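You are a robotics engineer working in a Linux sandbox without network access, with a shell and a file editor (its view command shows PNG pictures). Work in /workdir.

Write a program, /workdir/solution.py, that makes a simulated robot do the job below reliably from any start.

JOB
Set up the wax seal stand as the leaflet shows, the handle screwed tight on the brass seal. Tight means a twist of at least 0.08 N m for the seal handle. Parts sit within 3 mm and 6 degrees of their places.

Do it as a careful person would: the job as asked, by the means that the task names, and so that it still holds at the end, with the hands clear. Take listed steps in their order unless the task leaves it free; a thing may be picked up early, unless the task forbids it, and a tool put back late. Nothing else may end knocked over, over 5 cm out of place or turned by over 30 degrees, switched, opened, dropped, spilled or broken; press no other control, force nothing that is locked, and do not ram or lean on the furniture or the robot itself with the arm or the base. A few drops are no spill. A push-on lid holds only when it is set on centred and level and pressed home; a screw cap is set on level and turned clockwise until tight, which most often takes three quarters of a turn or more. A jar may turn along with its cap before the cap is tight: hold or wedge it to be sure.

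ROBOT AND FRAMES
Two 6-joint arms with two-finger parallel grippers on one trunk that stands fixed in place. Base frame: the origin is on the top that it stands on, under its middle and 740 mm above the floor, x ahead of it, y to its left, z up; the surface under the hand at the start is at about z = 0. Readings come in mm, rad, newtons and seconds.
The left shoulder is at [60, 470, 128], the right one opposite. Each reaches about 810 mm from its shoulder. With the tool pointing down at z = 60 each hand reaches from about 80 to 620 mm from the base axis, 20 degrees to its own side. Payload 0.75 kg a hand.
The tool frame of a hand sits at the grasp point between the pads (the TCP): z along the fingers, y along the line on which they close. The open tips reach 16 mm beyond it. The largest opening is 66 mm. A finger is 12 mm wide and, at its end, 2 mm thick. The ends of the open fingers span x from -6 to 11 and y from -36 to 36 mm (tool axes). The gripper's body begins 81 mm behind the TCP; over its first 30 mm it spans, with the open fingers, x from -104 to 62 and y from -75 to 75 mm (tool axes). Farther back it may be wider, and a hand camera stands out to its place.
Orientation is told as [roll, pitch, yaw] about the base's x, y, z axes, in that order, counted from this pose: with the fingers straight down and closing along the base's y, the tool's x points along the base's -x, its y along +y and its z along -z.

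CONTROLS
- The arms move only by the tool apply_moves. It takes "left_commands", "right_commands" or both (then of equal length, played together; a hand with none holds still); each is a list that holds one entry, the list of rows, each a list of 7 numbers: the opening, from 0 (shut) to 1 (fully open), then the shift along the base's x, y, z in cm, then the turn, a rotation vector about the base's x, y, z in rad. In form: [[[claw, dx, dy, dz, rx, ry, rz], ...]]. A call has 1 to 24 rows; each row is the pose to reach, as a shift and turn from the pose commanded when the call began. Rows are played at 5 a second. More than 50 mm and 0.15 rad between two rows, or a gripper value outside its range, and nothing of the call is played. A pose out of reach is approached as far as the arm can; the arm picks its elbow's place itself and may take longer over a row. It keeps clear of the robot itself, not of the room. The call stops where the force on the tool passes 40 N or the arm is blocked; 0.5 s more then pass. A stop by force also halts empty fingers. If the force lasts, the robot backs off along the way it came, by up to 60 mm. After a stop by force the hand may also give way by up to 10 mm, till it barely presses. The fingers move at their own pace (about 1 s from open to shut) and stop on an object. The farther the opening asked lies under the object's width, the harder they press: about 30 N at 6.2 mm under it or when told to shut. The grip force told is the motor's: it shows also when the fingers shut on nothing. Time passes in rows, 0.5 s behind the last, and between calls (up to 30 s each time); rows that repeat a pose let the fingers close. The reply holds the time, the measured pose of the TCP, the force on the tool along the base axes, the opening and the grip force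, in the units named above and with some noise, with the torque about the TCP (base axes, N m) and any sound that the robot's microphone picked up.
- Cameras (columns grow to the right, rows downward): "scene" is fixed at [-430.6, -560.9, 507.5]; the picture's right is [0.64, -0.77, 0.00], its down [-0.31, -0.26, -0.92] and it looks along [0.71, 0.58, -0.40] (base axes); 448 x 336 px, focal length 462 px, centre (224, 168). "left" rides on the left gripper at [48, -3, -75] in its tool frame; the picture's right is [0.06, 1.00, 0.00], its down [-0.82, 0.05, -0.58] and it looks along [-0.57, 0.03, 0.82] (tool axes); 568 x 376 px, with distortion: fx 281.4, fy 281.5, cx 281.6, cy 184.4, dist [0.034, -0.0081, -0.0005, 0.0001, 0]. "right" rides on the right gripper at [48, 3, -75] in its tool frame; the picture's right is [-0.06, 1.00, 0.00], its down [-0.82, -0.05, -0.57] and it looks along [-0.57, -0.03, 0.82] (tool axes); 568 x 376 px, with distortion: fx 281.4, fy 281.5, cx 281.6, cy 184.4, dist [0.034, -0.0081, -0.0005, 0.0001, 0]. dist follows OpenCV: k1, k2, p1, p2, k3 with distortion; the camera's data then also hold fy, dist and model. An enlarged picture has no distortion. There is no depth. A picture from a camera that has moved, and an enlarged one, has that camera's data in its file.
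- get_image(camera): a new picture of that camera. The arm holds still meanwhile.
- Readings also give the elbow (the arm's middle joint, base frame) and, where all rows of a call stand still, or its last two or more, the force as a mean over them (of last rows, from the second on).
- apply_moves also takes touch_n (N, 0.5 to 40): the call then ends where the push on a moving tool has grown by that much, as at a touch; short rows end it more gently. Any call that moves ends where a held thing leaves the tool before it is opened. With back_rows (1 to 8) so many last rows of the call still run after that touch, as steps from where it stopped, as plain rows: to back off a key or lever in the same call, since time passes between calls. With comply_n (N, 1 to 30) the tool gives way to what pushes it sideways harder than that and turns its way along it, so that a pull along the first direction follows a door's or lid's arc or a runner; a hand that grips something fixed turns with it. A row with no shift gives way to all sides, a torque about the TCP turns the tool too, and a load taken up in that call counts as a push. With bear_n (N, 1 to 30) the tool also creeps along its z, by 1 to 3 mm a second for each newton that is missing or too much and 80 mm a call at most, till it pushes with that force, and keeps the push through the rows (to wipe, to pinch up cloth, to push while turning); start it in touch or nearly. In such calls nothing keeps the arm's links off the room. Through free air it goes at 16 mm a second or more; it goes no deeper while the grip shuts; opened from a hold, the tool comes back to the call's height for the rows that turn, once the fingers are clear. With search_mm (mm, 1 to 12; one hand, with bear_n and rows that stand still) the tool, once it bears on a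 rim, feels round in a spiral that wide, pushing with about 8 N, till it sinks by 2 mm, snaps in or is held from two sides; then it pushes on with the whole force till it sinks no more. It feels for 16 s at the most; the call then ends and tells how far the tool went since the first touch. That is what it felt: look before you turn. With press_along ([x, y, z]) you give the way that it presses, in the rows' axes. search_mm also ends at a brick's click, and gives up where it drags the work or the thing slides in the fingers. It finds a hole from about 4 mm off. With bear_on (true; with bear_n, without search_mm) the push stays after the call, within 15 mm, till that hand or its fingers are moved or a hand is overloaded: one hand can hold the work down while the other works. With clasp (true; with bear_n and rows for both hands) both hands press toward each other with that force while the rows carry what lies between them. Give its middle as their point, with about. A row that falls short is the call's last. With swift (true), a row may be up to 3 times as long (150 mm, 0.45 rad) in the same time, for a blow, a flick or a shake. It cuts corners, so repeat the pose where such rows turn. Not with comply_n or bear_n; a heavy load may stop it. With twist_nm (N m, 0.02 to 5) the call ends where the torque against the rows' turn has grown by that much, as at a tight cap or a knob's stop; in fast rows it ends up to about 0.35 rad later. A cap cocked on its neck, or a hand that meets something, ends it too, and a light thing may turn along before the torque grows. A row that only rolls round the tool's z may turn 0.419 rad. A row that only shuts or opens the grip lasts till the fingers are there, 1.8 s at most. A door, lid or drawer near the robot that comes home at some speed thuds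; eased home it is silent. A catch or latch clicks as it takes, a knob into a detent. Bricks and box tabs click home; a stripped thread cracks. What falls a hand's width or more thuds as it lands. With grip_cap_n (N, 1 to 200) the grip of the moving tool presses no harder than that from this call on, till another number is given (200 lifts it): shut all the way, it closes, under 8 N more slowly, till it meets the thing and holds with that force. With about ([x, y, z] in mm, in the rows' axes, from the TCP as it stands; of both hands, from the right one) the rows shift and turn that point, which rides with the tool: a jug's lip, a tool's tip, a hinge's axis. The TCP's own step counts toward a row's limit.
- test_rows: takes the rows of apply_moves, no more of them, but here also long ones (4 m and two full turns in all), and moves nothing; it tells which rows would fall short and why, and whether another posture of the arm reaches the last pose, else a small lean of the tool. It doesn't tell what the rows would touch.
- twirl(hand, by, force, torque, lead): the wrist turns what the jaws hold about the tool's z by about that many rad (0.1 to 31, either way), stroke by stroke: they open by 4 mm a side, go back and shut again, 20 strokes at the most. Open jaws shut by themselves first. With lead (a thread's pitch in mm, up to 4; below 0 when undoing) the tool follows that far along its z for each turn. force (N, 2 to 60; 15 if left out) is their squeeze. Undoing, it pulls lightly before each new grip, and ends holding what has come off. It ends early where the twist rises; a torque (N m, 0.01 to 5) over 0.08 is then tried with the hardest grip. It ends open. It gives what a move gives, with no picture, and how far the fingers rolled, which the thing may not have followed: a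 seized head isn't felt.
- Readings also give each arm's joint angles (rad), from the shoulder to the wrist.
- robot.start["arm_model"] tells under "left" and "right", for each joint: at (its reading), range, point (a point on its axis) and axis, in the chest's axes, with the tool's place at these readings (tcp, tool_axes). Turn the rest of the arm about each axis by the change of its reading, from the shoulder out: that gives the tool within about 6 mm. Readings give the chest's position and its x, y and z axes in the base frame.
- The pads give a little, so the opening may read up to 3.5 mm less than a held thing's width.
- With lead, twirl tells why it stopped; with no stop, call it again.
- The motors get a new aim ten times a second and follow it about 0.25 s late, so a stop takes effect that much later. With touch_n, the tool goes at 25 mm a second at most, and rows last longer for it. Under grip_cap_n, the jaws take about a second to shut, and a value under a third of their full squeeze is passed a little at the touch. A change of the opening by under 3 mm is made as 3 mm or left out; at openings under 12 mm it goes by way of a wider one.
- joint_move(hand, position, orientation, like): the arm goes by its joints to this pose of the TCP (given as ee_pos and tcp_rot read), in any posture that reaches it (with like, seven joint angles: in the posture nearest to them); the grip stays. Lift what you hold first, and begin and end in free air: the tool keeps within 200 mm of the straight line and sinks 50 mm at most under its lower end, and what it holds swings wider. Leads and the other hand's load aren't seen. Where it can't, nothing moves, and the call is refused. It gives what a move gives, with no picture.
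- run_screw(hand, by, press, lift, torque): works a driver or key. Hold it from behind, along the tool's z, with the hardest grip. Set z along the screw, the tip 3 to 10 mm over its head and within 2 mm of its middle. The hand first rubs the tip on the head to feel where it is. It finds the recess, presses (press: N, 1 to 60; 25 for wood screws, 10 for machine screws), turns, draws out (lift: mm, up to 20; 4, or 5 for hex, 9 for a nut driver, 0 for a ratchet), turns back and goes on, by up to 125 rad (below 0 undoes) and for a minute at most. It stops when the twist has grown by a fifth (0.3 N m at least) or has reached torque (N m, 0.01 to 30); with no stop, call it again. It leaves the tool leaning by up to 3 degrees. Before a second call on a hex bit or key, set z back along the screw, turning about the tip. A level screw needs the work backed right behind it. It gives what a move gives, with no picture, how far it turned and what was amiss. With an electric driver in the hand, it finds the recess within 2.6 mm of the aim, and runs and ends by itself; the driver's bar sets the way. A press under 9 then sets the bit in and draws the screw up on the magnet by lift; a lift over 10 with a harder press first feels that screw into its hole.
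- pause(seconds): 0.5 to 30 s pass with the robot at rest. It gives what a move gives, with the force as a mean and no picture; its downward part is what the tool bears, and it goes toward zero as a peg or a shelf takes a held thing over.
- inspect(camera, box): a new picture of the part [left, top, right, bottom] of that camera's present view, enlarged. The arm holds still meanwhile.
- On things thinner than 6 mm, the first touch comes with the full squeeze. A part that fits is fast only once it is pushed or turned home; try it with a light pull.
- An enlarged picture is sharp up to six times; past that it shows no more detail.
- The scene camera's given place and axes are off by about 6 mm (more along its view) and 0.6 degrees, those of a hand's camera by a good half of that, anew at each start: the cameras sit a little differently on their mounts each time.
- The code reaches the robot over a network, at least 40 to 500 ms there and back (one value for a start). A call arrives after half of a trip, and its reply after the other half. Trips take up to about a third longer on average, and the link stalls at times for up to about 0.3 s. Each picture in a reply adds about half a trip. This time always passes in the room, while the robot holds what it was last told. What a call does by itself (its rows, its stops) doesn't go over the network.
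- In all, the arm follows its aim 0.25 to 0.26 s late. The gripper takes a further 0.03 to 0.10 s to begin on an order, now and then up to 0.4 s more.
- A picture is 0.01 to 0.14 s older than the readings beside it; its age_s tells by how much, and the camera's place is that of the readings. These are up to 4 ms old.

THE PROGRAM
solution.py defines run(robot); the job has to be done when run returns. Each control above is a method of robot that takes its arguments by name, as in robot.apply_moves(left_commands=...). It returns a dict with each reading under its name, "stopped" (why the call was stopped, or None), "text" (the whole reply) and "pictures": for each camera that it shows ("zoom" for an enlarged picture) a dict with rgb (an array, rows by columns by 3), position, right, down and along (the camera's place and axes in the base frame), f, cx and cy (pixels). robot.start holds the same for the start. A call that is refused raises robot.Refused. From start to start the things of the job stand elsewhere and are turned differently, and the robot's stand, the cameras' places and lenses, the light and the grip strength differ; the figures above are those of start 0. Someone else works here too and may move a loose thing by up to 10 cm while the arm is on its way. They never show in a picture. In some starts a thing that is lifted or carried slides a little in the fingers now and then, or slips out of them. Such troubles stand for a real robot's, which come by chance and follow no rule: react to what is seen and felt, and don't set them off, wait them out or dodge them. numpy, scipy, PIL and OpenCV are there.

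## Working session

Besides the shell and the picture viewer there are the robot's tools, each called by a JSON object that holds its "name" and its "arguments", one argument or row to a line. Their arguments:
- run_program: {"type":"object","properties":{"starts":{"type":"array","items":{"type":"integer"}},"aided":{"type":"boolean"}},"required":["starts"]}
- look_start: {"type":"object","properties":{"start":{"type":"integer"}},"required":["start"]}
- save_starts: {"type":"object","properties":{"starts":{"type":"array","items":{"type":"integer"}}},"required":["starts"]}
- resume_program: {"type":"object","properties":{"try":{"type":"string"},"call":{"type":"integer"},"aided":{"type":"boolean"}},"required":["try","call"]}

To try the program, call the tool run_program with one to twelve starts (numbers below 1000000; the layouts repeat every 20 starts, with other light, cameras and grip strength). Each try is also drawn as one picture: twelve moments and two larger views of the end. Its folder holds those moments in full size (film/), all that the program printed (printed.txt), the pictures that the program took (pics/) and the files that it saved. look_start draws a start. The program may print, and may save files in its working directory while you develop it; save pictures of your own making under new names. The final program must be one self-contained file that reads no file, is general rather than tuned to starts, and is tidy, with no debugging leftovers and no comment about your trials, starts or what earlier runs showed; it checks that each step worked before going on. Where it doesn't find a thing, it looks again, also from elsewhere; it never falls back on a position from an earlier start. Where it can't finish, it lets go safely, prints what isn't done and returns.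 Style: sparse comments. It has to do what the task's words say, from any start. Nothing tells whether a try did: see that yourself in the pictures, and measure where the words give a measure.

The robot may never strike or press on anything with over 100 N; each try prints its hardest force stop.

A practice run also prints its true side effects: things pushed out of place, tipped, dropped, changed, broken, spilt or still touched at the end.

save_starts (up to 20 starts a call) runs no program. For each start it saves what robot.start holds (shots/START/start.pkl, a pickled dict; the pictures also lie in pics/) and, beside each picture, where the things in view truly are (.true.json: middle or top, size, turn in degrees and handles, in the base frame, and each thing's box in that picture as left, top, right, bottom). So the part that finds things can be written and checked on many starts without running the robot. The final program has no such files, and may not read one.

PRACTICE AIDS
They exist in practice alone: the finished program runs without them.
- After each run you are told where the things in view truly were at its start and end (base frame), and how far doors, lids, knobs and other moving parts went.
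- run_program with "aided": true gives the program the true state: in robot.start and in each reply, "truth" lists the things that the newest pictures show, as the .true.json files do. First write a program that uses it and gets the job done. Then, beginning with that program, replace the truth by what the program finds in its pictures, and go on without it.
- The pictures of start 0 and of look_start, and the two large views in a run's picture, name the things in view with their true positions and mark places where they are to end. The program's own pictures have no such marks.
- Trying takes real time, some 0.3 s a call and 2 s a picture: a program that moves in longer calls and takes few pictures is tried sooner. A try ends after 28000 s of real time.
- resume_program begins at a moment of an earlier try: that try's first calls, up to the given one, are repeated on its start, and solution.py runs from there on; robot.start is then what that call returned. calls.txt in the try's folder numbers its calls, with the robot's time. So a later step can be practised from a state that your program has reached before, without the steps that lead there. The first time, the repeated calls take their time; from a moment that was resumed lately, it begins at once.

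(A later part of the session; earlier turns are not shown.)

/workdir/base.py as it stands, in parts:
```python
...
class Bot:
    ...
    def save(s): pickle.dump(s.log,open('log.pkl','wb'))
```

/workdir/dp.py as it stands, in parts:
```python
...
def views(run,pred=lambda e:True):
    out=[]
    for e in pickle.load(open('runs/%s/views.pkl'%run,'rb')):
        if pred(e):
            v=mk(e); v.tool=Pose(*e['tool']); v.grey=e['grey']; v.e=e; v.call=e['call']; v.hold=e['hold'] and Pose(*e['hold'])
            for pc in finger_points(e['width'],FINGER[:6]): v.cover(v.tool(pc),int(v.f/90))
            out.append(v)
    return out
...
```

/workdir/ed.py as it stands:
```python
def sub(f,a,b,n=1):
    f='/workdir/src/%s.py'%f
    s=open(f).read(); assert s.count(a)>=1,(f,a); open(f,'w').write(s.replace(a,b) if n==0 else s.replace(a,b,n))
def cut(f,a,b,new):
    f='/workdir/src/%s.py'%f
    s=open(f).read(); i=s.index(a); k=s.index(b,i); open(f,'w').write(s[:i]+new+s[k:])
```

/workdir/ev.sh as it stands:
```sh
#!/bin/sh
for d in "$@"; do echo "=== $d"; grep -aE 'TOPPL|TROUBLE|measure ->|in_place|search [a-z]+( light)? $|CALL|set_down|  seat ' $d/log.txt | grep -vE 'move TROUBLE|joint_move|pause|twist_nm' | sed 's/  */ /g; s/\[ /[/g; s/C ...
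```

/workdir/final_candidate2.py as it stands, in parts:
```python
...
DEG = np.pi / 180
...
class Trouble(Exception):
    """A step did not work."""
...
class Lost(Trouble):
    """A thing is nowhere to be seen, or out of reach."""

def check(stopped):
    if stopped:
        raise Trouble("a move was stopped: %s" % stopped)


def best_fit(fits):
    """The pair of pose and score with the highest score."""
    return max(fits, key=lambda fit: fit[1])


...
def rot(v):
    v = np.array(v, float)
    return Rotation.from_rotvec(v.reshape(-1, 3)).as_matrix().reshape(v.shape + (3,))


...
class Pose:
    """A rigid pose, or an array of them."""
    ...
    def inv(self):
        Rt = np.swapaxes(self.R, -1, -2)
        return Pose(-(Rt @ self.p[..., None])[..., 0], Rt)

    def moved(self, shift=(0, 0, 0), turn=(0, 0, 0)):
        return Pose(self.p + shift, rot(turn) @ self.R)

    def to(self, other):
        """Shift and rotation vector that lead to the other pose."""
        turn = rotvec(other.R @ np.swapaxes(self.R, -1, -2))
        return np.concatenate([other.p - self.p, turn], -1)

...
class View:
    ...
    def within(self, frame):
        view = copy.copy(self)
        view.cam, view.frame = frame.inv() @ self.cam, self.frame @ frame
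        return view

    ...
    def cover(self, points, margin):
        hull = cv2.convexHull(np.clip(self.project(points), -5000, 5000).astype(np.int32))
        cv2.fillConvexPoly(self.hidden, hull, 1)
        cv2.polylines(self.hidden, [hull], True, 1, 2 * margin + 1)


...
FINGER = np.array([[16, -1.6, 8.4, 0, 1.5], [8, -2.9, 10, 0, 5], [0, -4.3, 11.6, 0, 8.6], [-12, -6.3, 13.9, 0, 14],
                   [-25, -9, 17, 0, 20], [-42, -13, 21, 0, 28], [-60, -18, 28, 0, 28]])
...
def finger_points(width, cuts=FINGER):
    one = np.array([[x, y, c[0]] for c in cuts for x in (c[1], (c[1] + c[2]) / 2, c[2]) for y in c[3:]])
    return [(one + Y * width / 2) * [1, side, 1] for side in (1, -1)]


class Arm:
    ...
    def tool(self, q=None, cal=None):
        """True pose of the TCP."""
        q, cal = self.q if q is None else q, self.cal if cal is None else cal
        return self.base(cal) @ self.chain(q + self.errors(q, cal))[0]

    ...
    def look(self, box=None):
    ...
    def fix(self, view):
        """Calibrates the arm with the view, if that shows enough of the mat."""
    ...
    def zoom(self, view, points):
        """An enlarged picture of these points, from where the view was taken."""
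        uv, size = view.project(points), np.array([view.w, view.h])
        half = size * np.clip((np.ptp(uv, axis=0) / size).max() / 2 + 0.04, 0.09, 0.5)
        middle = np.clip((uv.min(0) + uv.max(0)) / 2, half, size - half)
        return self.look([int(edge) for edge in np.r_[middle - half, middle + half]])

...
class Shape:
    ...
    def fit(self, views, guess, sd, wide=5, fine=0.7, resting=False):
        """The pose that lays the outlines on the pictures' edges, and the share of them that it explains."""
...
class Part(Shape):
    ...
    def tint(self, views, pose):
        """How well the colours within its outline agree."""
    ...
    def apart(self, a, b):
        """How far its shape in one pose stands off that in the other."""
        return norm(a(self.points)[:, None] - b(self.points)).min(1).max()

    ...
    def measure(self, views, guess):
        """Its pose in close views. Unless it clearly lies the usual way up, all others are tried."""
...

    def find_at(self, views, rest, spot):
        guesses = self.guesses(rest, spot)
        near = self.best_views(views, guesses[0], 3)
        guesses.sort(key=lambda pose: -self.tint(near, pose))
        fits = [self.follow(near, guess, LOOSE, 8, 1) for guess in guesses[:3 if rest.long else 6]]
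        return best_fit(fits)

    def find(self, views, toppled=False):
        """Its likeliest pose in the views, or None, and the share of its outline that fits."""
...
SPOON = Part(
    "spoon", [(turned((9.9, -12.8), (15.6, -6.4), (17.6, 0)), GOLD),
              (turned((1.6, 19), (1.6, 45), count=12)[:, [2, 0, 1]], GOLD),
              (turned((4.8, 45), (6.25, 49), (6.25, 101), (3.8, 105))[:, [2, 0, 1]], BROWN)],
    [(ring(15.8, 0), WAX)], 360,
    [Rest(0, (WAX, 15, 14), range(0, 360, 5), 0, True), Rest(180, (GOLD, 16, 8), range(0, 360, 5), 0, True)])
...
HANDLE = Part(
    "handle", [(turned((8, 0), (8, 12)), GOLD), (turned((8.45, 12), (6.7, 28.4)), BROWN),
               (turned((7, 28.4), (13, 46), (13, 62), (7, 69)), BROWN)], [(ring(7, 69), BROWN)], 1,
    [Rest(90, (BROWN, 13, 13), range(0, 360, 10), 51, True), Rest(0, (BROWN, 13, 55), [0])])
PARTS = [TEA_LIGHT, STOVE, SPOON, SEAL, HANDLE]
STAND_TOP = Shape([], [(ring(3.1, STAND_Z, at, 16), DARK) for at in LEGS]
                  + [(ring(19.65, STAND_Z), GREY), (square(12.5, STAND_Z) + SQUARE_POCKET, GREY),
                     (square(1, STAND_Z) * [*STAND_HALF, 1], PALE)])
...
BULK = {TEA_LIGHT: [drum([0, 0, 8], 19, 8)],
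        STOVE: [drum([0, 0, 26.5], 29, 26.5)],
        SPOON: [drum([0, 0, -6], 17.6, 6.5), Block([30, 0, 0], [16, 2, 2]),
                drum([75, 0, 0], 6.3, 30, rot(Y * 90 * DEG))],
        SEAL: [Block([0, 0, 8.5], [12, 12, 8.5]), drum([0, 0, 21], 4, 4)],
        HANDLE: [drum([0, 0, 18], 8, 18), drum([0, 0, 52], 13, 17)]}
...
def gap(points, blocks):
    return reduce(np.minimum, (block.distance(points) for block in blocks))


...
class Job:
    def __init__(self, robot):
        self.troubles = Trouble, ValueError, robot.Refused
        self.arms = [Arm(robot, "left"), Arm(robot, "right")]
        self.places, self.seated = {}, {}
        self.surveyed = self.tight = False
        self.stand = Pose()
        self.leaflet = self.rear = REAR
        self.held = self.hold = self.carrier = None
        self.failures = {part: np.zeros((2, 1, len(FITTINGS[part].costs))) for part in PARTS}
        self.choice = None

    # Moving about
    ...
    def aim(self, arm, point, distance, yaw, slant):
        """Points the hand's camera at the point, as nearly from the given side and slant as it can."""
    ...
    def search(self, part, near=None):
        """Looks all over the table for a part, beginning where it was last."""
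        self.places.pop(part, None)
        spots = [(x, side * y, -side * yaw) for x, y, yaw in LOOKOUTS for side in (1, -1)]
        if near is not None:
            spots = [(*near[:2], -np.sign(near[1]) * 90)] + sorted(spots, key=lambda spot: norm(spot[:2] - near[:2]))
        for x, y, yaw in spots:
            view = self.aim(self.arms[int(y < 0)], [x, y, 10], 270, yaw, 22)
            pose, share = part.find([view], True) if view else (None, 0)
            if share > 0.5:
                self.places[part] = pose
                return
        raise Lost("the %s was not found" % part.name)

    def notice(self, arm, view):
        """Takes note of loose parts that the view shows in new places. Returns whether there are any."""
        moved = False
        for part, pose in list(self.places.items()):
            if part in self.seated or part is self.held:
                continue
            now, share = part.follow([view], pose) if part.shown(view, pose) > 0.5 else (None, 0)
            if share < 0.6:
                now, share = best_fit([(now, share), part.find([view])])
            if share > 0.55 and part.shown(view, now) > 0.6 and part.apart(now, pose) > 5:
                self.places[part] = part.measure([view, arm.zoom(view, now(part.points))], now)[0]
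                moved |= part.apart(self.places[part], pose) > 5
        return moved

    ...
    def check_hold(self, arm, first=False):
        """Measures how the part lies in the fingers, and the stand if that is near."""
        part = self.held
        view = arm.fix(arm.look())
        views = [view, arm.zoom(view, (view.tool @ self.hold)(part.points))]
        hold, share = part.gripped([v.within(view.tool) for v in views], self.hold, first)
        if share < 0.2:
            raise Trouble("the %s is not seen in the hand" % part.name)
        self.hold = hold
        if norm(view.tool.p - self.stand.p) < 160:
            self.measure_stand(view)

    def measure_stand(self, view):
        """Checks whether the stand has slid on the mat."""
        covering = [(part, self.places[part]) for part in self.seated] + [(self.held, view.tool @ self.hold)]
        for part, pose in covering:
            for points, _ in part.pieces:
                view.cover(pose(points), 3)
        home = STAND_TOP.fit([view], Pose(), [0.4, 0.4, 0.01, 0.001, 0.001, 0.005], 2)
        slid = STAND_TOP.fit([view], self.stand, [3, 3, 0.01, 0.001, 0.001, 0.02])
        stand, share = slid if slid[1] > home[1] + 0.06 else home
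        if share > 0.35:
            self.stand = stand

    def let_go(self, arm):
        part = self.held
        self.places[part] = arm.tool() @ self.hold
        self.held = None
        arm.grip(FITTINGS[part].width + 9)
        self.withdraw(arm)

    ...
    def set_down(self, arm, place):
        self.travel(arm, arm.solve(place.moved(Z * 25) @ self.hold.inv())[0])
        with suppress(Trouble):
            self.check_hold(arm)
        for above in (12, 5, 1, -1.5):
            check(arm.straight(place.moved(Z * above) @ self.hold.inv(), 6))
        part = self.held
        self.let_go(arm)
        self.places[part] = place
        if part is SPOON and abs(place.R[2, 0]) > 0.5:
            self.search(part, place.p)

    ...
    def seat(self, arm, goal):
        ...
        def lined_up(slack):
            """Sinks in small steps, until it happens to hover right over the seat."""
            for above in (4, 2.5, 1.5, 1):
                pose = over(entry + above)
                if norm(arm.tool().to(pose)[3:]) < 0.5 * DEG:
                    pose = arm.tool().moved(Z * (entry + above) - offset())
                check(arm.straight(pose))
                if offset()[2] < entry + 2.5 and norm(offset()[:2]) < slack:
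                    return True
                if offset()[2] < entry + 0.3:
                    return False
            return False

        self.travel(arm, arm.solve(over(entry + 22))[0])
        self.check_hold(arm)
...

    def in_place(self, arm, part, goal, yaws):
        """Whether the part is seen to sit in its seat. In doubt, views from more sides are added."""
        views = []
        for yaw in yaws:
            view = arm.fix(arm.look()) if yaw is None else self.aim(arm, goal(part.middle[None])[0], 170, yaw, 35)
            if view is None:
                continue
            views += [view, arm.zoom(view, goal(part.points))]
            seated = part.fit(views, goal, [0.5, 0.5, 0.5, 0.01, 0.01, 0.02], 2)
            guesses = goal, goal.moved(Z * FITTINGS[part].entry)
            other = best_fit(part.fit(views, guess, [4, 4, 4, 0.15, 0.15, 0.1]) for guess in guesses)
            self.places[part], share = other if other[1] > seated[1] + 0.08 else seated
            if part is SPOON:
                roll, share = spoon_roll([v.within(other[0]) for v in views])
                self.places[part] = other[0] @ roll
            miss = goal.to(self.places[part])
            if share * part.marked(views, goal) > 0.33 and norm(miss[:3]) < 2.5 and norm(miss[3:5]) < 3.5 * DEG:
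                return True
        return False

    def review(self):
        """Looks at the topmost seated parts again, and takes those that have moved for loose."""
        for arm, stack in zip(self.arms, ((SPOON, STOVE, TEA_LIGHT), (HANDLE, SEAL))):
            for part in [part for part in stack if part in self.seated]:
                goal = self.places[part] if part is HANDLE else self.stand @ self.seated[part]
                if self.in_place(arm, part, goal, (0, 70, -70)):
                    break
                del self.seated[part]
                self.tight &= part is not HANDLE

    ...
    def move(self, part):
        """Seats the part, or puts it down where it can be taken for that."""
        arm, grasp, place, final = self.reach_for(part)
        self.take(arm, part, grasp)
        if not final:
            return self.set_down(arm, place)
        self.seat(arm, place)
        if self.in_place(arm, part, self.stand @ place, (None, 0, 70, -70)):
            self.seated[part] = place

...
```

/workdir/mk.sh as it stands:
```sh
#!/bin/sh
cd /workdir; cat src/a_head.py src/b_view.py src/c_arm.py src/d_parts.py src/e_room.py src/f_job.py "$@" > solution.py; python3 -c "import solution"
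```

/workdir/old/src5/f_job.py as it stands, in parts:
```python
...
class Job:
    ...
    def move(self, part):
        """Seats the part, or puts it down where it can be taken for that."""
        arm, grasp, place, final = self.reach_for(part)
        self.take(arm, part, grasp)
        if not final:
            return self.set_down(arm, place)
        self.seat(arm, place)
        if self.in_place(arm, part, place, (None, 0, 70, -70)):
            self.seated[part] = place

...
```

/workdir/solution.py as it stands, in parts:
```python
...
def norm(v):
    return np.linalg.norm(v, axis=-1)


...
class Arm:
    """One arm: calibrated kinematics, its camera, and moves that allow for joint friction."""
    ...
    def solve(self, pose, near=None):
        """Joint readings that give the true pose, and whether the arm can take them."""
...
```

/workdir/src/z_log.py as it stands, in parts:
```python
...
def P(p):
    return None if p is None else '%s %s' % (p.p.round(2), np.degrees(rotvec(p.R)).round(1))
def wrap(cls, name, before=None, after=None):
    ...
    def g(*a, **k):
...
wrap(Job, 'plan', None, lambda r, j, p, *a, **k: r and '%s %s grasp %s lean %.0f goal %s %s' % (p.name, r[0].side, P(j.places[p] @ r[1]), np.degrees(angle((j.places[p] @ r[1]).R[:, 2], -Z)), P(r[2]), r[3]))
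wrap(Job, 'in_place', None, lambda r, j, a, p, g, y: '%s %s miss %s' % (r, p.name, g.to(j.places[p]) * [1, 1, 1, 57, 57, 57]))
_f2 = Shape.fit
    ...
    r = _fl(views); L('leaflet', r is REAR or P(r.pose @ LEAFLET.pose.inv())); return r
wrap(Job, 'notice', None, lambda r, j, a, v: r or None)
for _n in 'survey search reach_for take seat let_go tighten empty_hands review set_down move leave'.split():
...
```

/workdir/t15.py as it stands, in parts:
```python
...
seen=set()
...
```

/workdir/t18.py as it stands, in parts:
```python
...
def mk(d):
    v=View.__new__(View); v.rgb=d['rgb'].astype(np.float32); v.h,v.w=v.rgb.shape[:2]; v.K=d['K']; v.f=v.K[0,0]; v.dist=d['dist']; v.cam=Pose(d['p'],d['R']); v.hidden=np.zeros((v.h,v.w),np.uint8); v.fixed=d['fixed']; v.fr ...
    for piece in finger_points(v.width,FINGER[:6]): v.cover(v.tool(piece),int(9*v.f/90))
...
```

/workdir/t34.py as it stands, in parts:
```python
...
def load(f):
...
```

View /workdir/m.png

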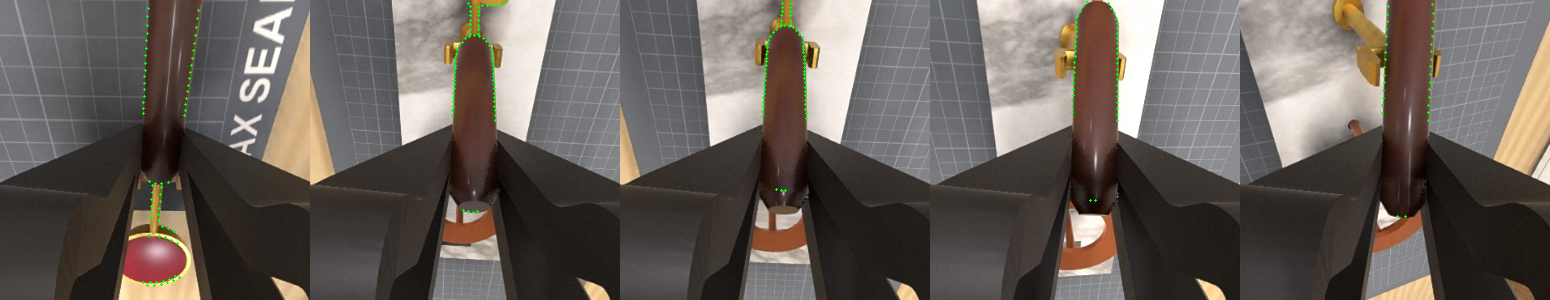

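```bash
cd /workdir && cp -r src old/src_ctx10 && python3 - <<'E'
from ed import *
sub('a_head','''def check(stopped):''','''class Unseen(Trouble):
    """The camera does not show how a part lies in the fingers."""


def check(stopped):''')
sub('d_parts','''    def find_at(self, views, rest, spot):''','''    def swung(self, view, hold):
        """Its pose between the fingers, however far it has swung about them or slid along itself."""
        pad, along = np.array([3, 0, 10]), np.eye(3)[np.ptp(self.points, axis=0).argmax()]
        guesses = [Pose(pad, rot(Y * turn * DEG)) @ hold.moved(-pad) @ Pose(along * slide)
                   for turn in range(0, 360, 15) for slide in range(-48, 49, 12)]
        fits = [self.fit([view], guess, [6, 1, 6, 0.1, 0.2, 0.1], 8) for guess in guesses]
        return best_fit((pose, share * min(0.3 + 3 * self.tint([view], pose), 1)
                         * (gap(pose.inv()(pad[None]), BULK[self])[0] < 4)) for pose, share in fits)

    def find_at(self, views, rest, spot):''')
sub('f_job','''        if share < 0.2:
            raise Trouble("the %s is not seen in the hand" % part.name)
''','''        doubt = 0.5 if part is SPOON else 0.36
        if share < doubt:
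            swung, better = part.swung(view.within(view.tool), self.hold)
            if better > max(share + 0.2, 0.55) and part.apart(swung, hold) > 8:
                self.hold = swung
                raise Trouble("the %s has swung in the fingers" % part.name)
        if share < doubt - 0.15:
            raise Unseen("the %s is not seen in the hand" % part.name)
''')
sub('f_job','''        with suppress(Trouble):
            self.check_hold(arm)''','''        with suppress(Unseen):
            self.check_hold(arm)''')
cut('f_job','    def measure_stand(self, view):','    def let_go','''    def measure_stand(self, view, wide=5):
        """Checks whether the stand has slid on the mat."""
        view = copy.copy(view)
        view.hidden = view.hidden.copy()
        for part, pose in self.places.items():
            for points, _ in part.pieces:
                view.cover((view.tool @ self.hold if part is self.held else pose)(points), 3)
        home = STAND_TOP.fit([view], Pose(), [0.4, 0.4, 0.01, 0.001, 0.001, 0.005], 2)
        slid = STAND_TOP.fit([view], self.stand, [3, 3, 0.01, 0.001, 0.001, 0.02], wide)
        stand, share = slid if slid[1] > home[1] + 0.06 else home
        if share > 0.35:
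            for part in self.seated:
                self.places[part] = stand @ self.stand.inv() @ self.places[part]
            self.stand = stand

''')
sub('f_job','''    def in_place(self, arm, part, goal, yaws):''','''    def in_place(self, arm, part, seat, yaws):''')
sub('f_job','''        for yaw in yaws:
            view = arm.fix(arm.look()) if''','''        for yaw in yaws:
            goal = self.stand @ seat
            view = arm.fix(arm.look()) if''')
sub('f_job','''                return True
        return False

    def review''','''                return True
            if yaw is not None and view.fixed:
                self.measure_stand(view, 9)
        return False

    def review''')
sub('f_job','''                goal = self.places[part] if part is HANDLE else self.stand @ self.seated[part]
                if self.in_place(arm, part, goal, (0, 70, -70)):''','''                seat = self.stand.inv() @ self.places[part] if part is HANDLE else self.seated[part]
                if self.in_place(arm, part, seat, (0, 70, -70)):''')
sub('f_job','self.in_place(arm, part, self.stand @ place, (None','self.in_place(arm, part, place, (None')
cut('f_job','''        for x, y, yaw in spots:
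            view = self.aim(self.arms[int''','    def notice','''        for x, y, yaw in spots:
            arm = self.arms[int(y < 0)]
            view = self.aim(arm, [x, y, 10], 270, yaw + 50 * self.vain_searches, 22)
            pose, share = part.find([view], True) if view else (None, 0)
            if share > 0.33:
                pose, close = part.measure([view, arm.zoom(view, pose(part.points))], pose)
                if close > 0.3 and max(share, close) > 0.5:
                    self.places[part] = pose
                    return
        self.vain_searches += 1
        raise Lost("the %s was not found" % part.name)

''')
sub('f_job','''        self.choice = None
''','''        self.choice, self.vain_searches = None, 0
''')
sub('z_log',"g.to(j.places[p])","(j.stand @ g).to(j.places[p])")
sub('z_log',"wrap(Job, 'notice'","""wrap(Part, 'swung', None, lambda r, p, v, g: 'SWUNG %s %s %.2f' % (p.name, g.to(r[0]) * [1, 1, 1, 57, 57, 57], r[1]))
wrap(Job, 'measure_stand', None, lambda r, j, v, *a: P(j.stand) if a else None)
wrap(Job, 'notice'""")
E
./mk.sh; cat > t39.py <<'E'
from t18 import *
from multiprocessing import Pool
def one(r):
    V=pickle.load(open(r,'rb')); out=[]; seen={}
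    for i,d in enumerate(V):
        if d['held'] and d['K'][0,0]<400 and i+1<len(V):
            seen[d['held']]=seen.get(d['held'],0)+1
            if (d['held'],seen[d['held']]) not in (('handle',2),('handle',5),('spoon',2),('tea light',2)): continue
            v=mk(d); v.hidden[:]=0
            for piece in finger_points(v.width,FINGER[:6]): v.cover(v.tool(piece),3)
            part=[p for p in PARTS if p.name==d['held']][0]; hold=Pose(*d['hold'])
            p,s=part.swung(v.within(v.tool),hold)
            out.append((r[9:-10],d['call'],d['held'],round(part.apart(p,hold)),round(float(s),2)))
    return out
if __name__=='__main__':
    res=sum(Pool(2).map(one,sorted(glob.glob('runs/06[14]_*/views.pkl'))[::2]+['runs/064_start193/views.pkl','runs/037_start146/views.pkl','runs/036_start133/views.pkl']),[])
    print(len(res)); print([x for x in res if x[3]>6])
E
time python3 t39.py
```

```text
56
[('start192', 47, 'tea light', 21, 0.37), ('start390', 49, 'tea light', 23, 0.53), ('start401', 49, 'tea light', 22, 0.39), ('start195', 50, 'tea light', 30, 0.32), ('start205', 51, 'tea light', 12, 0.54), ('start508', 50, 'tea light', 22, 0.48), ('start146', 59, 'tea light', 20, 0.37)]
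real	2m31.453s
user	4m50.879s
sys	0m1.212s
```

```bash
cd /workdir && cat > t40.py <<'E'
from t18 import *
V=pickle.load(open('runs/064_start193/views.pkl','rb'))
print([(d['call'],d['held']) for d in V if d['held']=='spoon' and d['K'][0,0]<400])
for c in (165,169,185):
    d=min([d for d in V if d['K'][0,0]<400],key=lambda d:abs(d['call']-c)); v=mk(d); v.hidden[:]=0
    for piece in finger_points(v.width,FINGER[:6]): v.cover(v.tool(piece),3)
    hold=Pose(*d['hold']); w=v.within(v.tool); p,s=SPOON.swung(w,hold)
    print(c,hold.to(p)*[1,1,1,57,57,57],s,p.inv()(np.array([[3,0,10.]])),hold.inv()(np.array([[3,0,10.]])))
E
python3 t40.py
```

```text
[(159, 'spoon'), (160, 'spoon'), (165, 'spoon'), (166, 'spoon'), (169, 'spoon'), (170, 'spoon'), (185, 'spoon'), (186, 'spoon'), (189, 'spoon'), (190, 'spoon'), (202, 'spoon'), (203, 'spoon'), (212, 'spoon'), (213, 'spoon'), (218, 'spoon'), (219, 'spoon'), (473, 'spoon'), (474, 'spoon'), (478, 'spoon'), (479, 'spoon'), (490, 'spoon'), (491, 'spoon')]
165 [126.96  -1.35  57.43   0.81 137.1    1.47] 0.41908370981156406 [[90.61  0.17  6.  ]] [[55.97  0.1  -0.63]]
169 [116.74  -1.55  50.91   1.29 133.42   1.74] 0.5982047006800829 [[78.34  0.22  8.95]] [[55.93  0.07 -0.56]]
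185 [144.93  -1.82  38.78   0.85 149.9    2.8 ] 0.43456157823901476 [[96.36  1.05 10.17]] [[55.9  -0.03 -0.58]]
```

```bash
cd /workdir && python3 - <<'E'
from ed import *
cut('d_parts','''        fits = [self.fit([view], guess, [6, 1, 6''','    def find_at','''        fits = [self.fit([view], guess, [6, 1, 6, 0.1, 0.2, 0.1], 8) for guess in guesses]
        return best_fit((pose, share * min(0.3 + 3 * self.tint([view], pose), 1)) for pose, share in fits)

''')
E
./mk.sh; python3 t40.py | tail -3; sed -i "s/if d\['held'\] and d\['K'\]\[0,0\]<400 and/if d['held'] and d['K'][0,0]<300 and d['dist'].any() and/; s/\[::2\]/[1::2]/" t39.py; time python3 t39.py
```

```text
165 [ 99.75   0.6   66.08  -3.42 113.89   3.9 ] 0.6678392509911776 [[77.52 -1.42 12.9 ]] [[55.97  0.1  -0.63]]
169 [100.97   1.27  71.59  -0.56 112.62  -1.15] 0.6875369298574601 [[82.85 -0.15 13.71]] [[55.93  0.07 -0.56]]
185 [117.84   0.13  58.89   0.2  125.08  -1.24] 0.6199003581404113 [[83.5   1.94 16.12]] [[55.9  -0.03 -0.58]]
56
[('start191', 50, 'tea light', 7, 0.63), ('start355', 48, 'tea light', 19, 0.36), ('start387', 344, 'handle', 9, 0.62), ('start400', 47, 'tea light', 22, 0.35), ('start428', 67, 'tea light', 19, 0.27), ('start194', 46, 'tea light', 18, 0.38), ('start194', 229, 'handle', 14, 0.56), ('start196', 53, 'tea light', 22, 0.46), ('start198', 114, 'tea light', 16, 0.44), ('start204', 49, 'tea light', 21, 0.54), ('start207', 51, 'tea light', 19, 0.3), ('start514', 49, 'tea light', 20, 0.42), ('start193', 165, 'spoon', 76, 0.67), ('start146', 59, 'tea light', 20, 0.37), ('start146', 261, 'handle', 15, 0.47)]
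real	2m24.127s
user	4m33.434s
sys	0m1.068s
```

```bash
cd /workdir && ./mk.sh src/z_log.py
```

```text
(no output)
```

{"name": "run_program", "arguments": {
  "starts": [193,198,213,218,233,238]
}}

```text
start 193: the program ran to its end; ended at 615 s after 445 calls; force stops 0; side effects: none; picture: runs/065_start193/film.png
truly, at the start (base frame, mm): tea light middle [402.0, 180.0, 15.0], turned -71.0 degrees; wax stove middle [304.0, -147.0, 35.0], turned 41.0 degrees; melting spoon middle [241.0, 246.0, 15.0], turned 87.0 degrees; brass seal middle [254.0, -250.0, 16.0], turned 74.0 degrees; seal handle middle [193.0, -151.0, 16.0], turned -126.0 degrees; marble stand middle [295.0, 25.0, 47.0], turned -90.0 degrees; wax seal board middle [315.0, 25.0, 10.0], turned -90.0 degrees; wax seal stand leaflet middle [604.0, -33.0, 133.0], turned -90.0 degrees
truly, at the end (base frame, mm): tea light middle [295.0, 24.0, 30.0], turned -111.0 degrees; wax stove middle [295.0, 24.0, 50.0], turned 90.0 degrees; melting spoon middle [295.0, 68.0, 80.0], turned -90.0 degrees; brass seal middle [295.0, -43.0, 36.0], turned 88.0 degrees; seal handle middle [295.0, -43.0, 75.0], turned 137.0 degrees; jute twine middle [630.0, -405.0, 37.0], turned 90.0 degrees; marble stand middle [295.0, 25.0, 47.0], turned -90.0 degrees; wax seal board middle [315.0, 25.0, 10.0], turned -90.0 degrees

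start 198: the program ran to its end; ended at 1792 s after 624 calls; force stops 0; side effects: none; picture: runs/065_start198/film.png
truly, at the start (base frame, mm): tea light middle [422.0, 127.0, 15.0], turned -105.0 degrees; wax stove middle [417.0, -291.0, 35.0], turned -27.0 degrees; melting spoon middle [256.0, 81.0, 15.0], turned -179.0 degrees; brass seal middle [291.0, -245.0, 21.0], turned 4.0 degrees; seal handle middle [287.0, -413.0, 12.0], turned -138.0 degrees; marble stand middle [295.0, -75.0, 47.0], turned -90.0 degrees; wax seal stand leaflet middle [575.0, -127.0, 133.0], turned -91.0 degrees; wax seal board middle [315.0, -75.0, 10.0], turned -90.0 degrees; envelope pack middle [620.0, 415.0, 10.0], turned -83.0 degrees; jute twine middle [630.0, -505.0, 37.0], turned 90.0 degrees
truly, at the end (base frame, mm): tea light middle [298.0, -77.0, 36.0], turned -146.0 degrees; wax stove middle [417.0, -291.0, 35.0], turned -27.0 degrees; melting spoon middle [256.0, 82.0, 15.0], turned -179.0 degrees; brass seal middle [291.0, -245.0, 21.0], turned 4.0 degrees; seal handle middle [287.0, -413.0, 12.0], turned -138.0 degrees; envelope pack middle [620.0, 415.0, 10.0], turned -83.0 degrees; jute twine middle [630.0, -505.0, 37.0], turned 90.0 degrees; marble stand middle [295.0, -75.0, 47.0], turned -90.0 degrees; wax seal stand leaflet middle [575.0, -127.0, 133.0], turned -91.0 degrees; wax seal board middle [315.0, -75.0, 10.0], turned -90.0 degrees
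EXC Lost('no way was found to take the tea light')
['the tea light is not in its place', 'the stove is not in its place', 'the spoon is not in its place', 'the seal is not in its place', 'the handle is not in its place', 'the handle is not screwed tight']

start 213: the program ran to its end; ended at 720 s after 511 calls; force stops 0; side effects: none; picture: runs/065_start213/film.png
truly, at the start (base frame, mm): tea light middle [402.0, 180.0, 15.0], turned -71.0 degrees; wax stove middle [304.0, -147.0, 35.0], turned 41.0 degrees; melting spoon middle [241.0, 246.0, 15.0], turned 87.0 degrees; brass seal middle [254.0, -250.0, 16.0], turned 74.0 degrees; seal handle middle [193.0, -151.0, 16.0], turned -126.0 degrees; marble stand middle [295.0, 25.0, 47.0], turned -90.0 degrees; wax seal board middle [315.0, 25.0, 10.0], turned -90.0 degrees; wax seal stand leaflet middle [604.0, -33.0, 133.0], turned -90.0 degrees; jute twine middle [630.0, -405.0, 37.0], turned 90.0 degrees
truly, at the end (base frame, mm): tea light middle [295.0, 25.0, 30.0], turned -119.0 degrees; wax stove middle [296.0, 25.0, 50.0], turned 90.0 degrees; melting spoon middle [296.0, 69.0, 80.0], turned -90.0 degrees; brass seal middle [295.0, -43.0, 36.0], turned 88.0 degrees; seal handle middle [295.0, -43.0, 75.0], turned 134.0 degrees; jute twine middle [630.0, -405.0, 37.0], turned 90.0 degrees; marble stand middle [295.0, 25.0, 47.0], turned -90.0 degrees; wax seal board middle [315.0, 25.0, 10.0], turned -90.0 degrees

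start 218: the program ran to its end; ended at 376 s after 194 calls; force stops 0; side effects: none; picture: runs/065_start218/film.png
truly, at the start (base frame, mm): tea light middle [422.0, 127.0, 15.0], turned -105.0 degrees; wax stove middle [417.0, -291.0, 35.0], turned -27.0 degrees; melting spoon middle [256.0, 81.0, 15.0], turned -179.0 degrees; brass seal middle [291.0, -245.0, 21.0], turned 4.0 degrees; seal handle middle [287.0, -413.0, 12.0], turned -138.0 degrees; marble stand middle [295.0, -75.0, 47.0], turned -90.0 degrees; wax seal board middle [315.0, -75.0, 10.0], turned -90.0 degrees; wax seal stand leaflet middle [575.0, -127.0, 133.0], turned -91.0 degrees
truly, at the end (base frame, mm): tea light middle [295.0, -75.0, 34.0], turned -143.0 degrees; wax stove middle [296.0, -75.0, 50.0], turned 0.0 degrees; melting spoon middle [295.0, -31.0, 80.0], turned -89.0 degrees; brass seal middle [291.0, -245.0, 21.0], turned 4.0 degrees; seal handle middle [287.0, -413.0, 12.0], turned -138.0 degrees; marble stand middle [295.0, -75.0, 47.0], turned -90.0 degrees; wax seal board middle [315.0, -75.0, 10.0], turned -90.0 degrees; wax seal stand leaflet middle [575.0, -127.0, 133.0], turned -91.0 degrees; jute twine middle [630.0, -505.0, 37.0], turned 90.0 degrees
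EXC Blocked('there is no free way for the left arm')
['the tea light is not in its place', 'the stove is not in its place', 'the spoon is not in its place', 'the seal is not in its place', 'the handle is not in its place', 'the handle is not screwed tight']

start 233: the program ran to its end; ended at 743 s after 539 calls; force stops 0; side effects: none; picture: runs/065_start233/film.png
truly, at the start (base frame, mm): tea light middle [402.0, 180.0, 15.0], turned -72.0 degrees; wax stove middle [304.0, -147.0, 35.0], turned 41.0 degrees; melting spoon middle [242.0, 246.0, 15.0], turned 87.0 degrees; brass seal middle [254.0, -250.0, 16.0], turned 74.0 degrees; seal handle middle [193.0, -151.0, 16.0], turned -126.0 degrees; marble stand middle [295.0, 25.0, 47.0], turned -90.0 degrees; wax seal board middle [315.0, 25.0, 10.0], turned -90.0 degrees; wax seal stand leaflet middle [604.0, -34.0, 133.0], turned -90.0 degrees; jute twine middle [630.0, -405.0, 37.0], turned 90.0 degrees
truly, at the end (base frame, mm): tea light middle [294.0, 23.0, 30.0], turned -75.0 degrees; wax stove middle [294.0, 23.0, 50.0], turned 90.0 degrees; melting spoon middle [294.0, 67.0, 80.0], turned -90.0 degrees; brass seal middle [294.0, -45.0, 36.0], turned 88.0 degrees; seal handle middle [294.0, -45.0, 75.0], turned 141.0 degrees; jute twine middle [630.0, -405.0, 37.0], turned 90.0 degrees; envelope pack middle [620.0, 515.0, 10.0], turned -83.0 degrees; marble stand middle [294.0, 23.0, 47.0], turned -90.0 degrees; wax seal board middle [315.0, 25.0, 10.0], turned -90.0 degrees

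start 238: the program ran to its end; ended at 1098 s after 656 calls; force stops 0; side effects: none; picture: runs/065_start238/film.png
truly, at the start (base frame, mm): tea light middle [422.0, 127.0, 15.0], turned -105.0 degrees; wax stove middle [417.0, -291.0, 35.0], turned -27.0 degrees; melting spoon middle [256.0, 81.0, 15.0], turned -179.0 degrees; brass seal middle [291.0, -245.0, 21.0], turned 4.0 degrees; seal handle middle [287.0, -413.0, 12.0], turned -138.0 degrees; marble stand middle [295.0, -75.0, 47.0], turned -90.0 degrees; wax seal board middle [315.0, -75.0, 10.0], turned -90.0 degrees; jute twine middle [630.0, -505.0, 37.0], turned 90.0 degrees; wax seal stand leaflet middle [575.0, -127.0, 133.0], turned -91.0 degrees
truly, at the end (base frame, mm): tea light middle [295.0, -75.0, 30.0], turned -138.0 degrees; wax stove middle [295.0, -76.0, 50.0], turned -1.0 degrees; melting spoon middle [296.0, -32.0, 80.0], turned -90.0 degrees; brass seal middle [295.0, -143.0, 36.0], turned -1.0 degrees; seal handle middle [295.0, -143.0, 75.0], turned -38.0 degrees; envelope pack middle [620.0, 415.0, 10.0], turned -83.0 degrees; jute twine middle [630.0, -505.0, 37.0], turned 90.0 degrees; marble stand middle [295.0, -76.0, 47.0], turned -90.0 degrees; wax seal stand leaflet middle [575.0, -127.0, 133.0], turned -91.0 degrees; wax seal board middle [315.0, -75.0, 10.0], turned -90.0 degrees
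```

```bash
cd /workdir && ./ev.sh runs/065_start198 runs/065_start218 runs/065_start238 | cut -c1-1300; sed -n '/ seat left/,/in_place/p' runs/065_start218/log.txt | grep -vE 'refix' | cut -c1-150 | head -40
```

```text
=== runs/065_start198
60 handle [-46.29 160.45 23.96] 93 0.27|65 handle [-30.73 -312.58 6.95] 86 0.52|69 handle [-29.04 -308.63 7.85] 84 0.64|73 tea light [127.44 202.17 8. ] 0 0.76|82 seat left |211 in_place -> False tea light miss [6.13 -4.63 6.31 -12.77 -15.61 -2.33]|221 tea light [6.35 -3.77 28.58] 21 0.49|228 tea light [6.43 -3.56 28.68] 20 0.44|238 seat right |239 (right hand): the held thing left the tool; the commanded pose is now the measured one|239 seat TROUBLE a move was stopped: stopped in row 3 (right hand): the held thing left th|242 search tea light |246 tea light [-81.3 191.61 25.88] 73 0.25|249 tea light [197.94 -11.14 20.75] 97 0.40|254 tea light [198.73 30.41 21.39] 100 0.39|259 tea light [-93.03 192.34 27.05] 90 0.29|267 tea light [193.87 -246.27 19.05] 90 0.25|272 tea light [-77.93 194.06 25.77] 72 0.27|280 tea light [194.1 -239.09 21.84] 103 0.37|284 tea light [-84.75 203.35 27.05] 90 0.22|287 tea light [181.73 145.33 17.94] 74 0.27|295 tea light [-93.95 196.71 27.06] 90 0.27|299 tea light [-22.22 -90.19 48.93] 87 0.29|302 tea light [14.09 -98.66 49.05] 90 0.28|307 tea light [-22.25 89.55 48.95] 86 0.38|310 tea light [-99.85 247.1 27.05] 90 0.30|314 tea light [194.7 -259.49 18.59] 80 0.34|322 tea light [-109.77 227.66 19.49] 58 0.41|322 search TROUBLE the tea light was not found
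=== runs/065_start218
39 handle [10.44 184.38 15.76] 76 0.26|47 handle [-44.04 160.18 19.4 ] 88 0.28|64 handle [-32.95 160.03 15.93] 84 0.30|69 handle [32.62 165.93 15.84] 79 0.27|73 handle [-31.01 -312.62 6.96] 85 0.60|77 handle [-29.55 -309.12 7.85] 84 0.61|81 tea light [127.49 202.21 8.04] 0 0.75|91 seat left |110 OK tea light|121 stove [121.75 -215.42 7.87] 0 0.62|131 seat right |151 OK stove|161 spoon [-81.35 156.81 22.21] 3 0.67|170 seat left |191 OK spoon|191 reach_for TROUBLE there is no free way for the left arm|193 straight TROUBLE a pose is out of reach|193 in_place -> False spoon miss [0.35 -0.42 -0.11 -0.22 1.95 1.06]|193 in_place -> False stove miss [-0.11 -0.2 -0.32 0.16 0.64 -0.26]|193 in_place -> False tea light miss [-0.67 0.75 -1.17 -0.25 -0.23 -0.07]|194 search tea light |194 search TROUBLE there is no free way for the left arm|194 reach_for TROUBLE there is no free way for the left arm|194 search TROUBLE there is no free way for the left arm|194 reach_for TROUBLE there is no free way for the left arm|194 search TROUBLE there is no free way for the left arm|194 reach_for TROUBLE there is no free way for the left arm|194 search TROUBLE there is no free way for the left arm|194 reach_for TROUBLE there is no free way for the left arm|194 search TROUBLE there is no free way for the lef
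=== runs/065_start238
39 handle [11. 88.92 44.24] 113 0.27|56 handle [-72.91 162.71 15.91] 81 0.37|65 handle [32.73 164.43 15.9 ] 81 0.31|70 handle [-30.91 -311.6 6.01] 88 0.35|89 handle [17.6 106.88 15.62] 73 0.35|107 search TROUBLE the handle was not found|115 tea light [127.26 202.17 8.12] 0 0.80|127 seat left |147 OK tea light|158 stove [122.2 -215.84 7.77] 0 0.77|169 seat right |211 OK stove|219 spoon [-81.51 156.59 22.24] 4 0.82|228 seat left |248 OK spoon|257 seal [-71.02 -170.5 8.01] 0 0.70|262 seal [-70.72 -170.65 8.15] 0 0.82|272 seat right |313 OK seal|325 handle [0.81 64.22 30. ] 0 0.22|330 handle [-0.88 -82.82 40.8 ] 87 0.32|335 handle [68.84 102.79 15.96] 83 0.42|356 handle [-30.88 -313.32 7.9 ] 84 0.59|363 handle [-31.18 -313.33 8.34] 85 0.47|372 set_down right |373 (right hand): the held thing left the tool; the commanded pose is now the measured one|373 set_down TROUBLE a move was stopped: stopped in row 1 (right hand): the held thing lef|382 OK spoon|387 OK seal|387 search handle |392 handle [-40.52 -326.63 8.08] 84 0.51|399 handle [-41.25 -326.37 8.65] 85 0.43|408 set_down right |430 handle [-39.59 -159.8 8.06] 0 0.62|439 seat right |505 OK handle|642 OK spoon|647 OK handle|
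  91   seat left 
  96     gripped -> tea light [ 2.97  0.18  1.72 -0.01  1.61 -0.11] 0.52
  96    check_hold -> tea light part [ 2.86 -3.11 51.52] [ -0.7  -1.4 -39.8] stand [0.2  0.24 0.  ] [ 0.  0. -0.]
  97    straight -> err [-1.42  0.01  0.39] F [ 0.6 -2.7  3.1] 
  98    straight -> err [ 0.07 -0.03  1.29] F [-0.2 -1.4  4.3] 
 100     gripped -> tea light [ 0.01 -0.01 -0.01 -0.01  0.13 -0.13] 0.53
 100    check_hold -> tea light part [ 0.4   0.28 38.3 ] [ -0.   -0.1 -39.9] stand [ 0.19  0.16 -0.  ] [0. 0. 0.]
 101    straight -> err [ 0.39  0.09 -1.71] F [-2.6  6.   2.5] 
 102    straight -> err [-0.15 -0.85  1.69] F [ 2.  -2.5  4.8] 
 104     gripped -> tea light [ 0.01  0.01 -0.02 -0.    0.04 -0.06] 0.55
 104    check_hold -> tea light part [ 0.54 -0.56 27.73] [  0.   -0.3 -39.7] stand [ 0.21  0.16 -0.  ] [0. 0. 0.]
 105    straight -> err [-0.22  0.33  0.48] F [ 3.5 -8.1 11.3] 
 105    let_go left
 106     grip -> 47 47.3
 107     straight -> err [ 1.1   1.82 -8.44] F [  7.8 -18.2  -3.4] 
 108     straight -> err [-0.62 -0.51 -0.15] F [ 0.8 -1.8 -6.9] 
 110       fit tea light moved [-0.67  0.75 -1.17 -0.25 -0.23 -0.07] 0.44
 110   in_place -> True tea light miss [-0.67  0.75 -1.17 -0.25 -0.23 -0.07]
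 170   seat left 
 175         roll -4.8 0.77
 175     gripped -> spoon [ 0.26 -0.05  0.56 -4.83  0.47  0.05] 0.77
 175    check_hold -> spoon part [ -0.68  -0.37 107.93] [-3.3 -4.3 89.8] stand [0.11 0.   0.  ] [ 0. -0. -0.]
 176    straight -> err [0.78 0.85 5.75] F [-13.3  23.   -6.3] 
 177    straight -> err [-0.76  0.52 -4.07] F [ 4.6 -7.9  5.1] 
 179         roll 0.5 0.76
 179     gripped -> spoon [ 0.24 -0.12 -0.11  0.49 -0.41  0.06] 0.76
 179    check_hold -> spoon part [-0.66  0.82 95.83] [ 0.4  0.6 90.1] stand [0.13 0.   0.  ] [ 0. -0. -0.]
 180    straight -> err [-0.73  0.31  2.01] F [-11.8  22.2  -4.6] 
 181    straight -> err [ 0.29 -1.06  1.28] F [ 0.2 -0.8  4.6] 
 182    straight -> err [ 0.14 -0.09 -5.42] F [ 11.1 -20.6  -0.6] 
 183    straight -> err [ 0.01 -0.    0.31] F [  9.9 -19.6   0.3] 
 185         roll -1.7 0.79
 185     gripped -> spoon [ 0.04 -0.05 -0.06 -1.71 -0.13  0.04] 0.79
 185    check_hold -> spoon part [ 0.38  0.   89.41] [-1.2 -1.4 90.3] stand [0.07 0.   0.  ] [ 0. -0. -0.]
 186    straight -> err [-0.87 -1.26  5.12] F [-3.9  6.3 -0.3] 
 186    let_go left
 187     grip -> 21.5 21.6
 188     straight -> err [-0.57  1.55 -2.67] F [-12.6  23.1  -5.3] 
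 189     straight -> err [ 1.65 -0.19  0.45] F [-13.1  23.3  -6.4] 
 191       fit spoon moved [ 0.35 -0.18  0.17 -0.09  0.29  1.01] 0.83
```

```bash
cd /workdir && cat > t41.py <<'E'
import glob,re,collections,numpy as np,pickle,os
from solution import *
np.set_printoptions(suppress=True,precision=2,linewidth=160)
rows=[]
for f in sorted(glob.glob('runs/03[5-9]_*/log.txt')+glob.glob('runs/055_*/log.txt')+glob.glob('runs/06[1-9]*/log.txt')):
    d=f[:-8]
    if not os.path.exists(d+'/state.pkl'): continue
    st=pickle.load(open(d+'/state.pkl','rb'))
    class R: start=st['start']
    arms={s:Arm(R,s) for s in('left','right')}
    for a,c in zip(arms.values(),st['arms']): a.cal=c[0]
    V=[(v['call'],v['side'],v['held'],v['tool']) for v in pickle.load(open(d+'/views.pkl','rb'))]
    cur=None
    for l in open(f,errors='ignore'):
        m=re.match(r'\s*(\d+)\s+seat (left|right)',l)
        if m: cur=[int(m[1]),m[2],[]]
        m=re.match(r'\s*(\d+)\s+straight -> err \[(.*?)\]',l)
        if m and cur: cur[2].append(np.array(m[2].split(),float))
        m=re.match(r'\s*(\d+)\s+in_place -> (\w+) ([a-z ]+) miss',l)
        if m and cur:
            v=[v for v in V if cur[0]<v[0]<int(m[1]) and v[2]]
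            if v:
                q=arms[cur[1]].solve(Pose(*v[-1][3]))[0]
                rows.append((q[2],int(m[1])-cur[0],np.sqrt(np.mean(norm(np.array(cur[2]))**2)),m[2]=='True',m[3],cur[1],d[5:]))
            cur=None
pickle.dump(rows,open('t41.pkl','wb'))
for lo,hi in ((0,.7),(.7,.8),(.8,.9),(.9,1),(1,1.2),(1.2,1.5),(1.5,2),(2,4)):
    r=[x for x in rows if lo<=x[0]<hi]
    if r: print(lo,hi,len(r),'calls',np.percentile([x[1] for x in r],[50,90]),'rms',np.percentile([x[2] for x in r],[50,90]),'fail',sum(not x[3] for x in r))
for x in sorted(rows)[:16]: print('%.2f'%x[0],x[1],'%.1f'%x[2],*x[3:])
E
python3 t41.py; grep -a 'measure -> handle' runs/03[6-9]_start1[3578]8/log.txt runs/061_start*/log.txt | awk '$(NF-1)>60{print substr($1,6,12),$NF}' | tr '\n' ' '
```

```text
0.7 0.8 1 calls [21. 21.] rms [3.8 3.8] fail 0
0.9 1 7 calls [24.  45.8] rms [2.86 4.  ] fail 1
1 1.2 53 calls [21.  44.8] rms [2.28 3.44] fail 1
1.2 1.5 189 calls [25.  57.2] rms [2.09 2.74] fail 4
1.5 2 190 calls [26.  52.1] rms [1.83 2.57] fail 4
2 4 4 calls [ 31.5 103.6] rms [1.78 2.3 ] fail 0
0.72 21 3.8 True spoon left 065_start218
0.95 19 2.6 True stove right 036_start133
0.97 20 3.5 True seal left 039_start171
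0.98 21 1.5 True seal left 061_start191
0.98 24 3.6 True stove right 039_start173
0.99 47 2.9 True seal left 036_start131
1.00 45 2.6 True seal left 037_start151
1.00 31 4.7 False spoon left 037_start145
1.00 53 3.3 True tea light left 036_start138
1.01 20 4.6 True spoon left 065_start238
1.01 26 2.7 True stove right 055_start473
1.02 36 2.3 True seal left 061_start326
1.03 20 3.1 True spoon left 038_start164
1.04 18 3.7 True tea light left 064_start198
1.05 19 3.6 True seal left 037_start146
1.05 19 3.5 True tea light left 065_start218
036_start138 0.55 036_start138 0.63 036_start138 0.68 036_start138 0.56 036_start138 0.59 036_start138 0.61 036_start138 0.67 036_start138 0.46 038_start158 0.55 038_start158 0.60 038_start158 0.70 038_start158 0.48 061_start190 0.70 061_start190 0.68 061_start191 0.76 061_start192 0.83 061_start326 0.63 061_start353 0.57 061_start355 0.62 061_start355 0.79 061_start372 0.87 061_start387 0.62 061_start387 0.51 061_start390 0.70 061_start390 0.79 061_start400 0.76 061_start401 0.58 061_start401 0.72 061_start401 0.80 061_start428 0.32 061_start428 0.48 061_start428 0.58 061_start428 0.61 
```

```bash
cd /workdir && sed -n '/  82   seat left/,/in_place/p' runs/065_start198/log.txt | grep -E 'check_hold|gripped|let_go|TROUBLE' | sed 's/  */ /g; s/stand \[.*//; s/ -> tea light//; s/\[ /[/g' | cut -c1-80 | tr '\n' '|' | cut -c1-2600; python3 - <<'E'
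import pickle,cv2,numpy as np
from PIL import Image
ims=[]
for r,cs in (('218',(96,104,109,110)),('198',(87,125,192,199))):
    V=pickle.load(open('runs/065_start%s/views.pkl'%r,'rb'))
    for c in cs:
        d=min(V,key=lambda d:abs(d['call']-c)); im=cv2.resize(d['rgb'],(380,252),interpolation=cv2.INTER_AREA); cv2.putText(im,'%s %d'%(r,d['call']),(4,14),0,.5,(0,255,0),1); ims.append(im)
Image.fromarray(np.vstack([np.hstack(ims[i:i+4]) for i in (0,4)])).save('m.png')
E
```

```text
 87 gripped [-7.61 0.47 -3.04 0.21 -24.78 -0.84] 0.54| 87 check_hold part [-5.86 4.98 54.05] [8.3 24. -38.9] | 91 gripped [0.29 0.39 0.72 -0.1 -1.42 -5.19] 0.53| 91 check_hold part [0.82 0.32 36.56] [-2.6 2.8 -35.8] | 109 gripped [-0.22 0.1 0.1 -0.02 -0.66 -1.29] 0.52| 109 check_hold part [-0.74 -0.15 28.89] [-1. 0.2 -39.1] | 113 gripped [-0.16 0.13 0.04 -0.02 0.31 -1.67] 0.59| 113 check_hold part [0.62 0.65 36.68] [-1.1 0.3 -38.8] | 119 gripped [-0.23 0.12 -0.11 -0.04 -0.29 -1.54] 0.62| 119 check_hold part [-0.02 -0.47 28.77] [-1.4 0. -39. ] | 135 gripped [-0. -0.01 0.1 0.01 0.35 -0.11] 0.59| 135 check_hold part [1.97 -0.34 36.78] [-0.3 -0.8 -39.7] | 148 gripped [-0.06 0.02 -0.04 -0. -0.24 -0.23] 0.58| 148 check_hold part [0.85 -1.38 28.67] [-0.3 0.2 -39.7] | 158 gripped [-0. -0.04 0.06 0.01 0.23 0.33] 0.59| 158 check_hold part [1.44 0.85 35.3 ] [-0. -0.6 -40.3] | 178 gripped [0.05 -0.02 0.11 0. 0.32 -0.03] 0.57| 178 check_hold part [0.37 0.52 35.37] [-0.2 -0.5 -40. ] | 185 gripped [-0.1 -0.05 -0.03 0.01 -0.25 0.44] 0.60| 185 check_hold part [0.92 0.34 28.47] [-0.1 -0.1 -40.3] | 193 gripped [-1.39 0.68 -0.23 -1.18 -4.46 -1.76] 0.68| 193 check_hold part [-0.79 0.71 27.65] [-0.2 4.9 -39.5] | 194 let_go left|
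```

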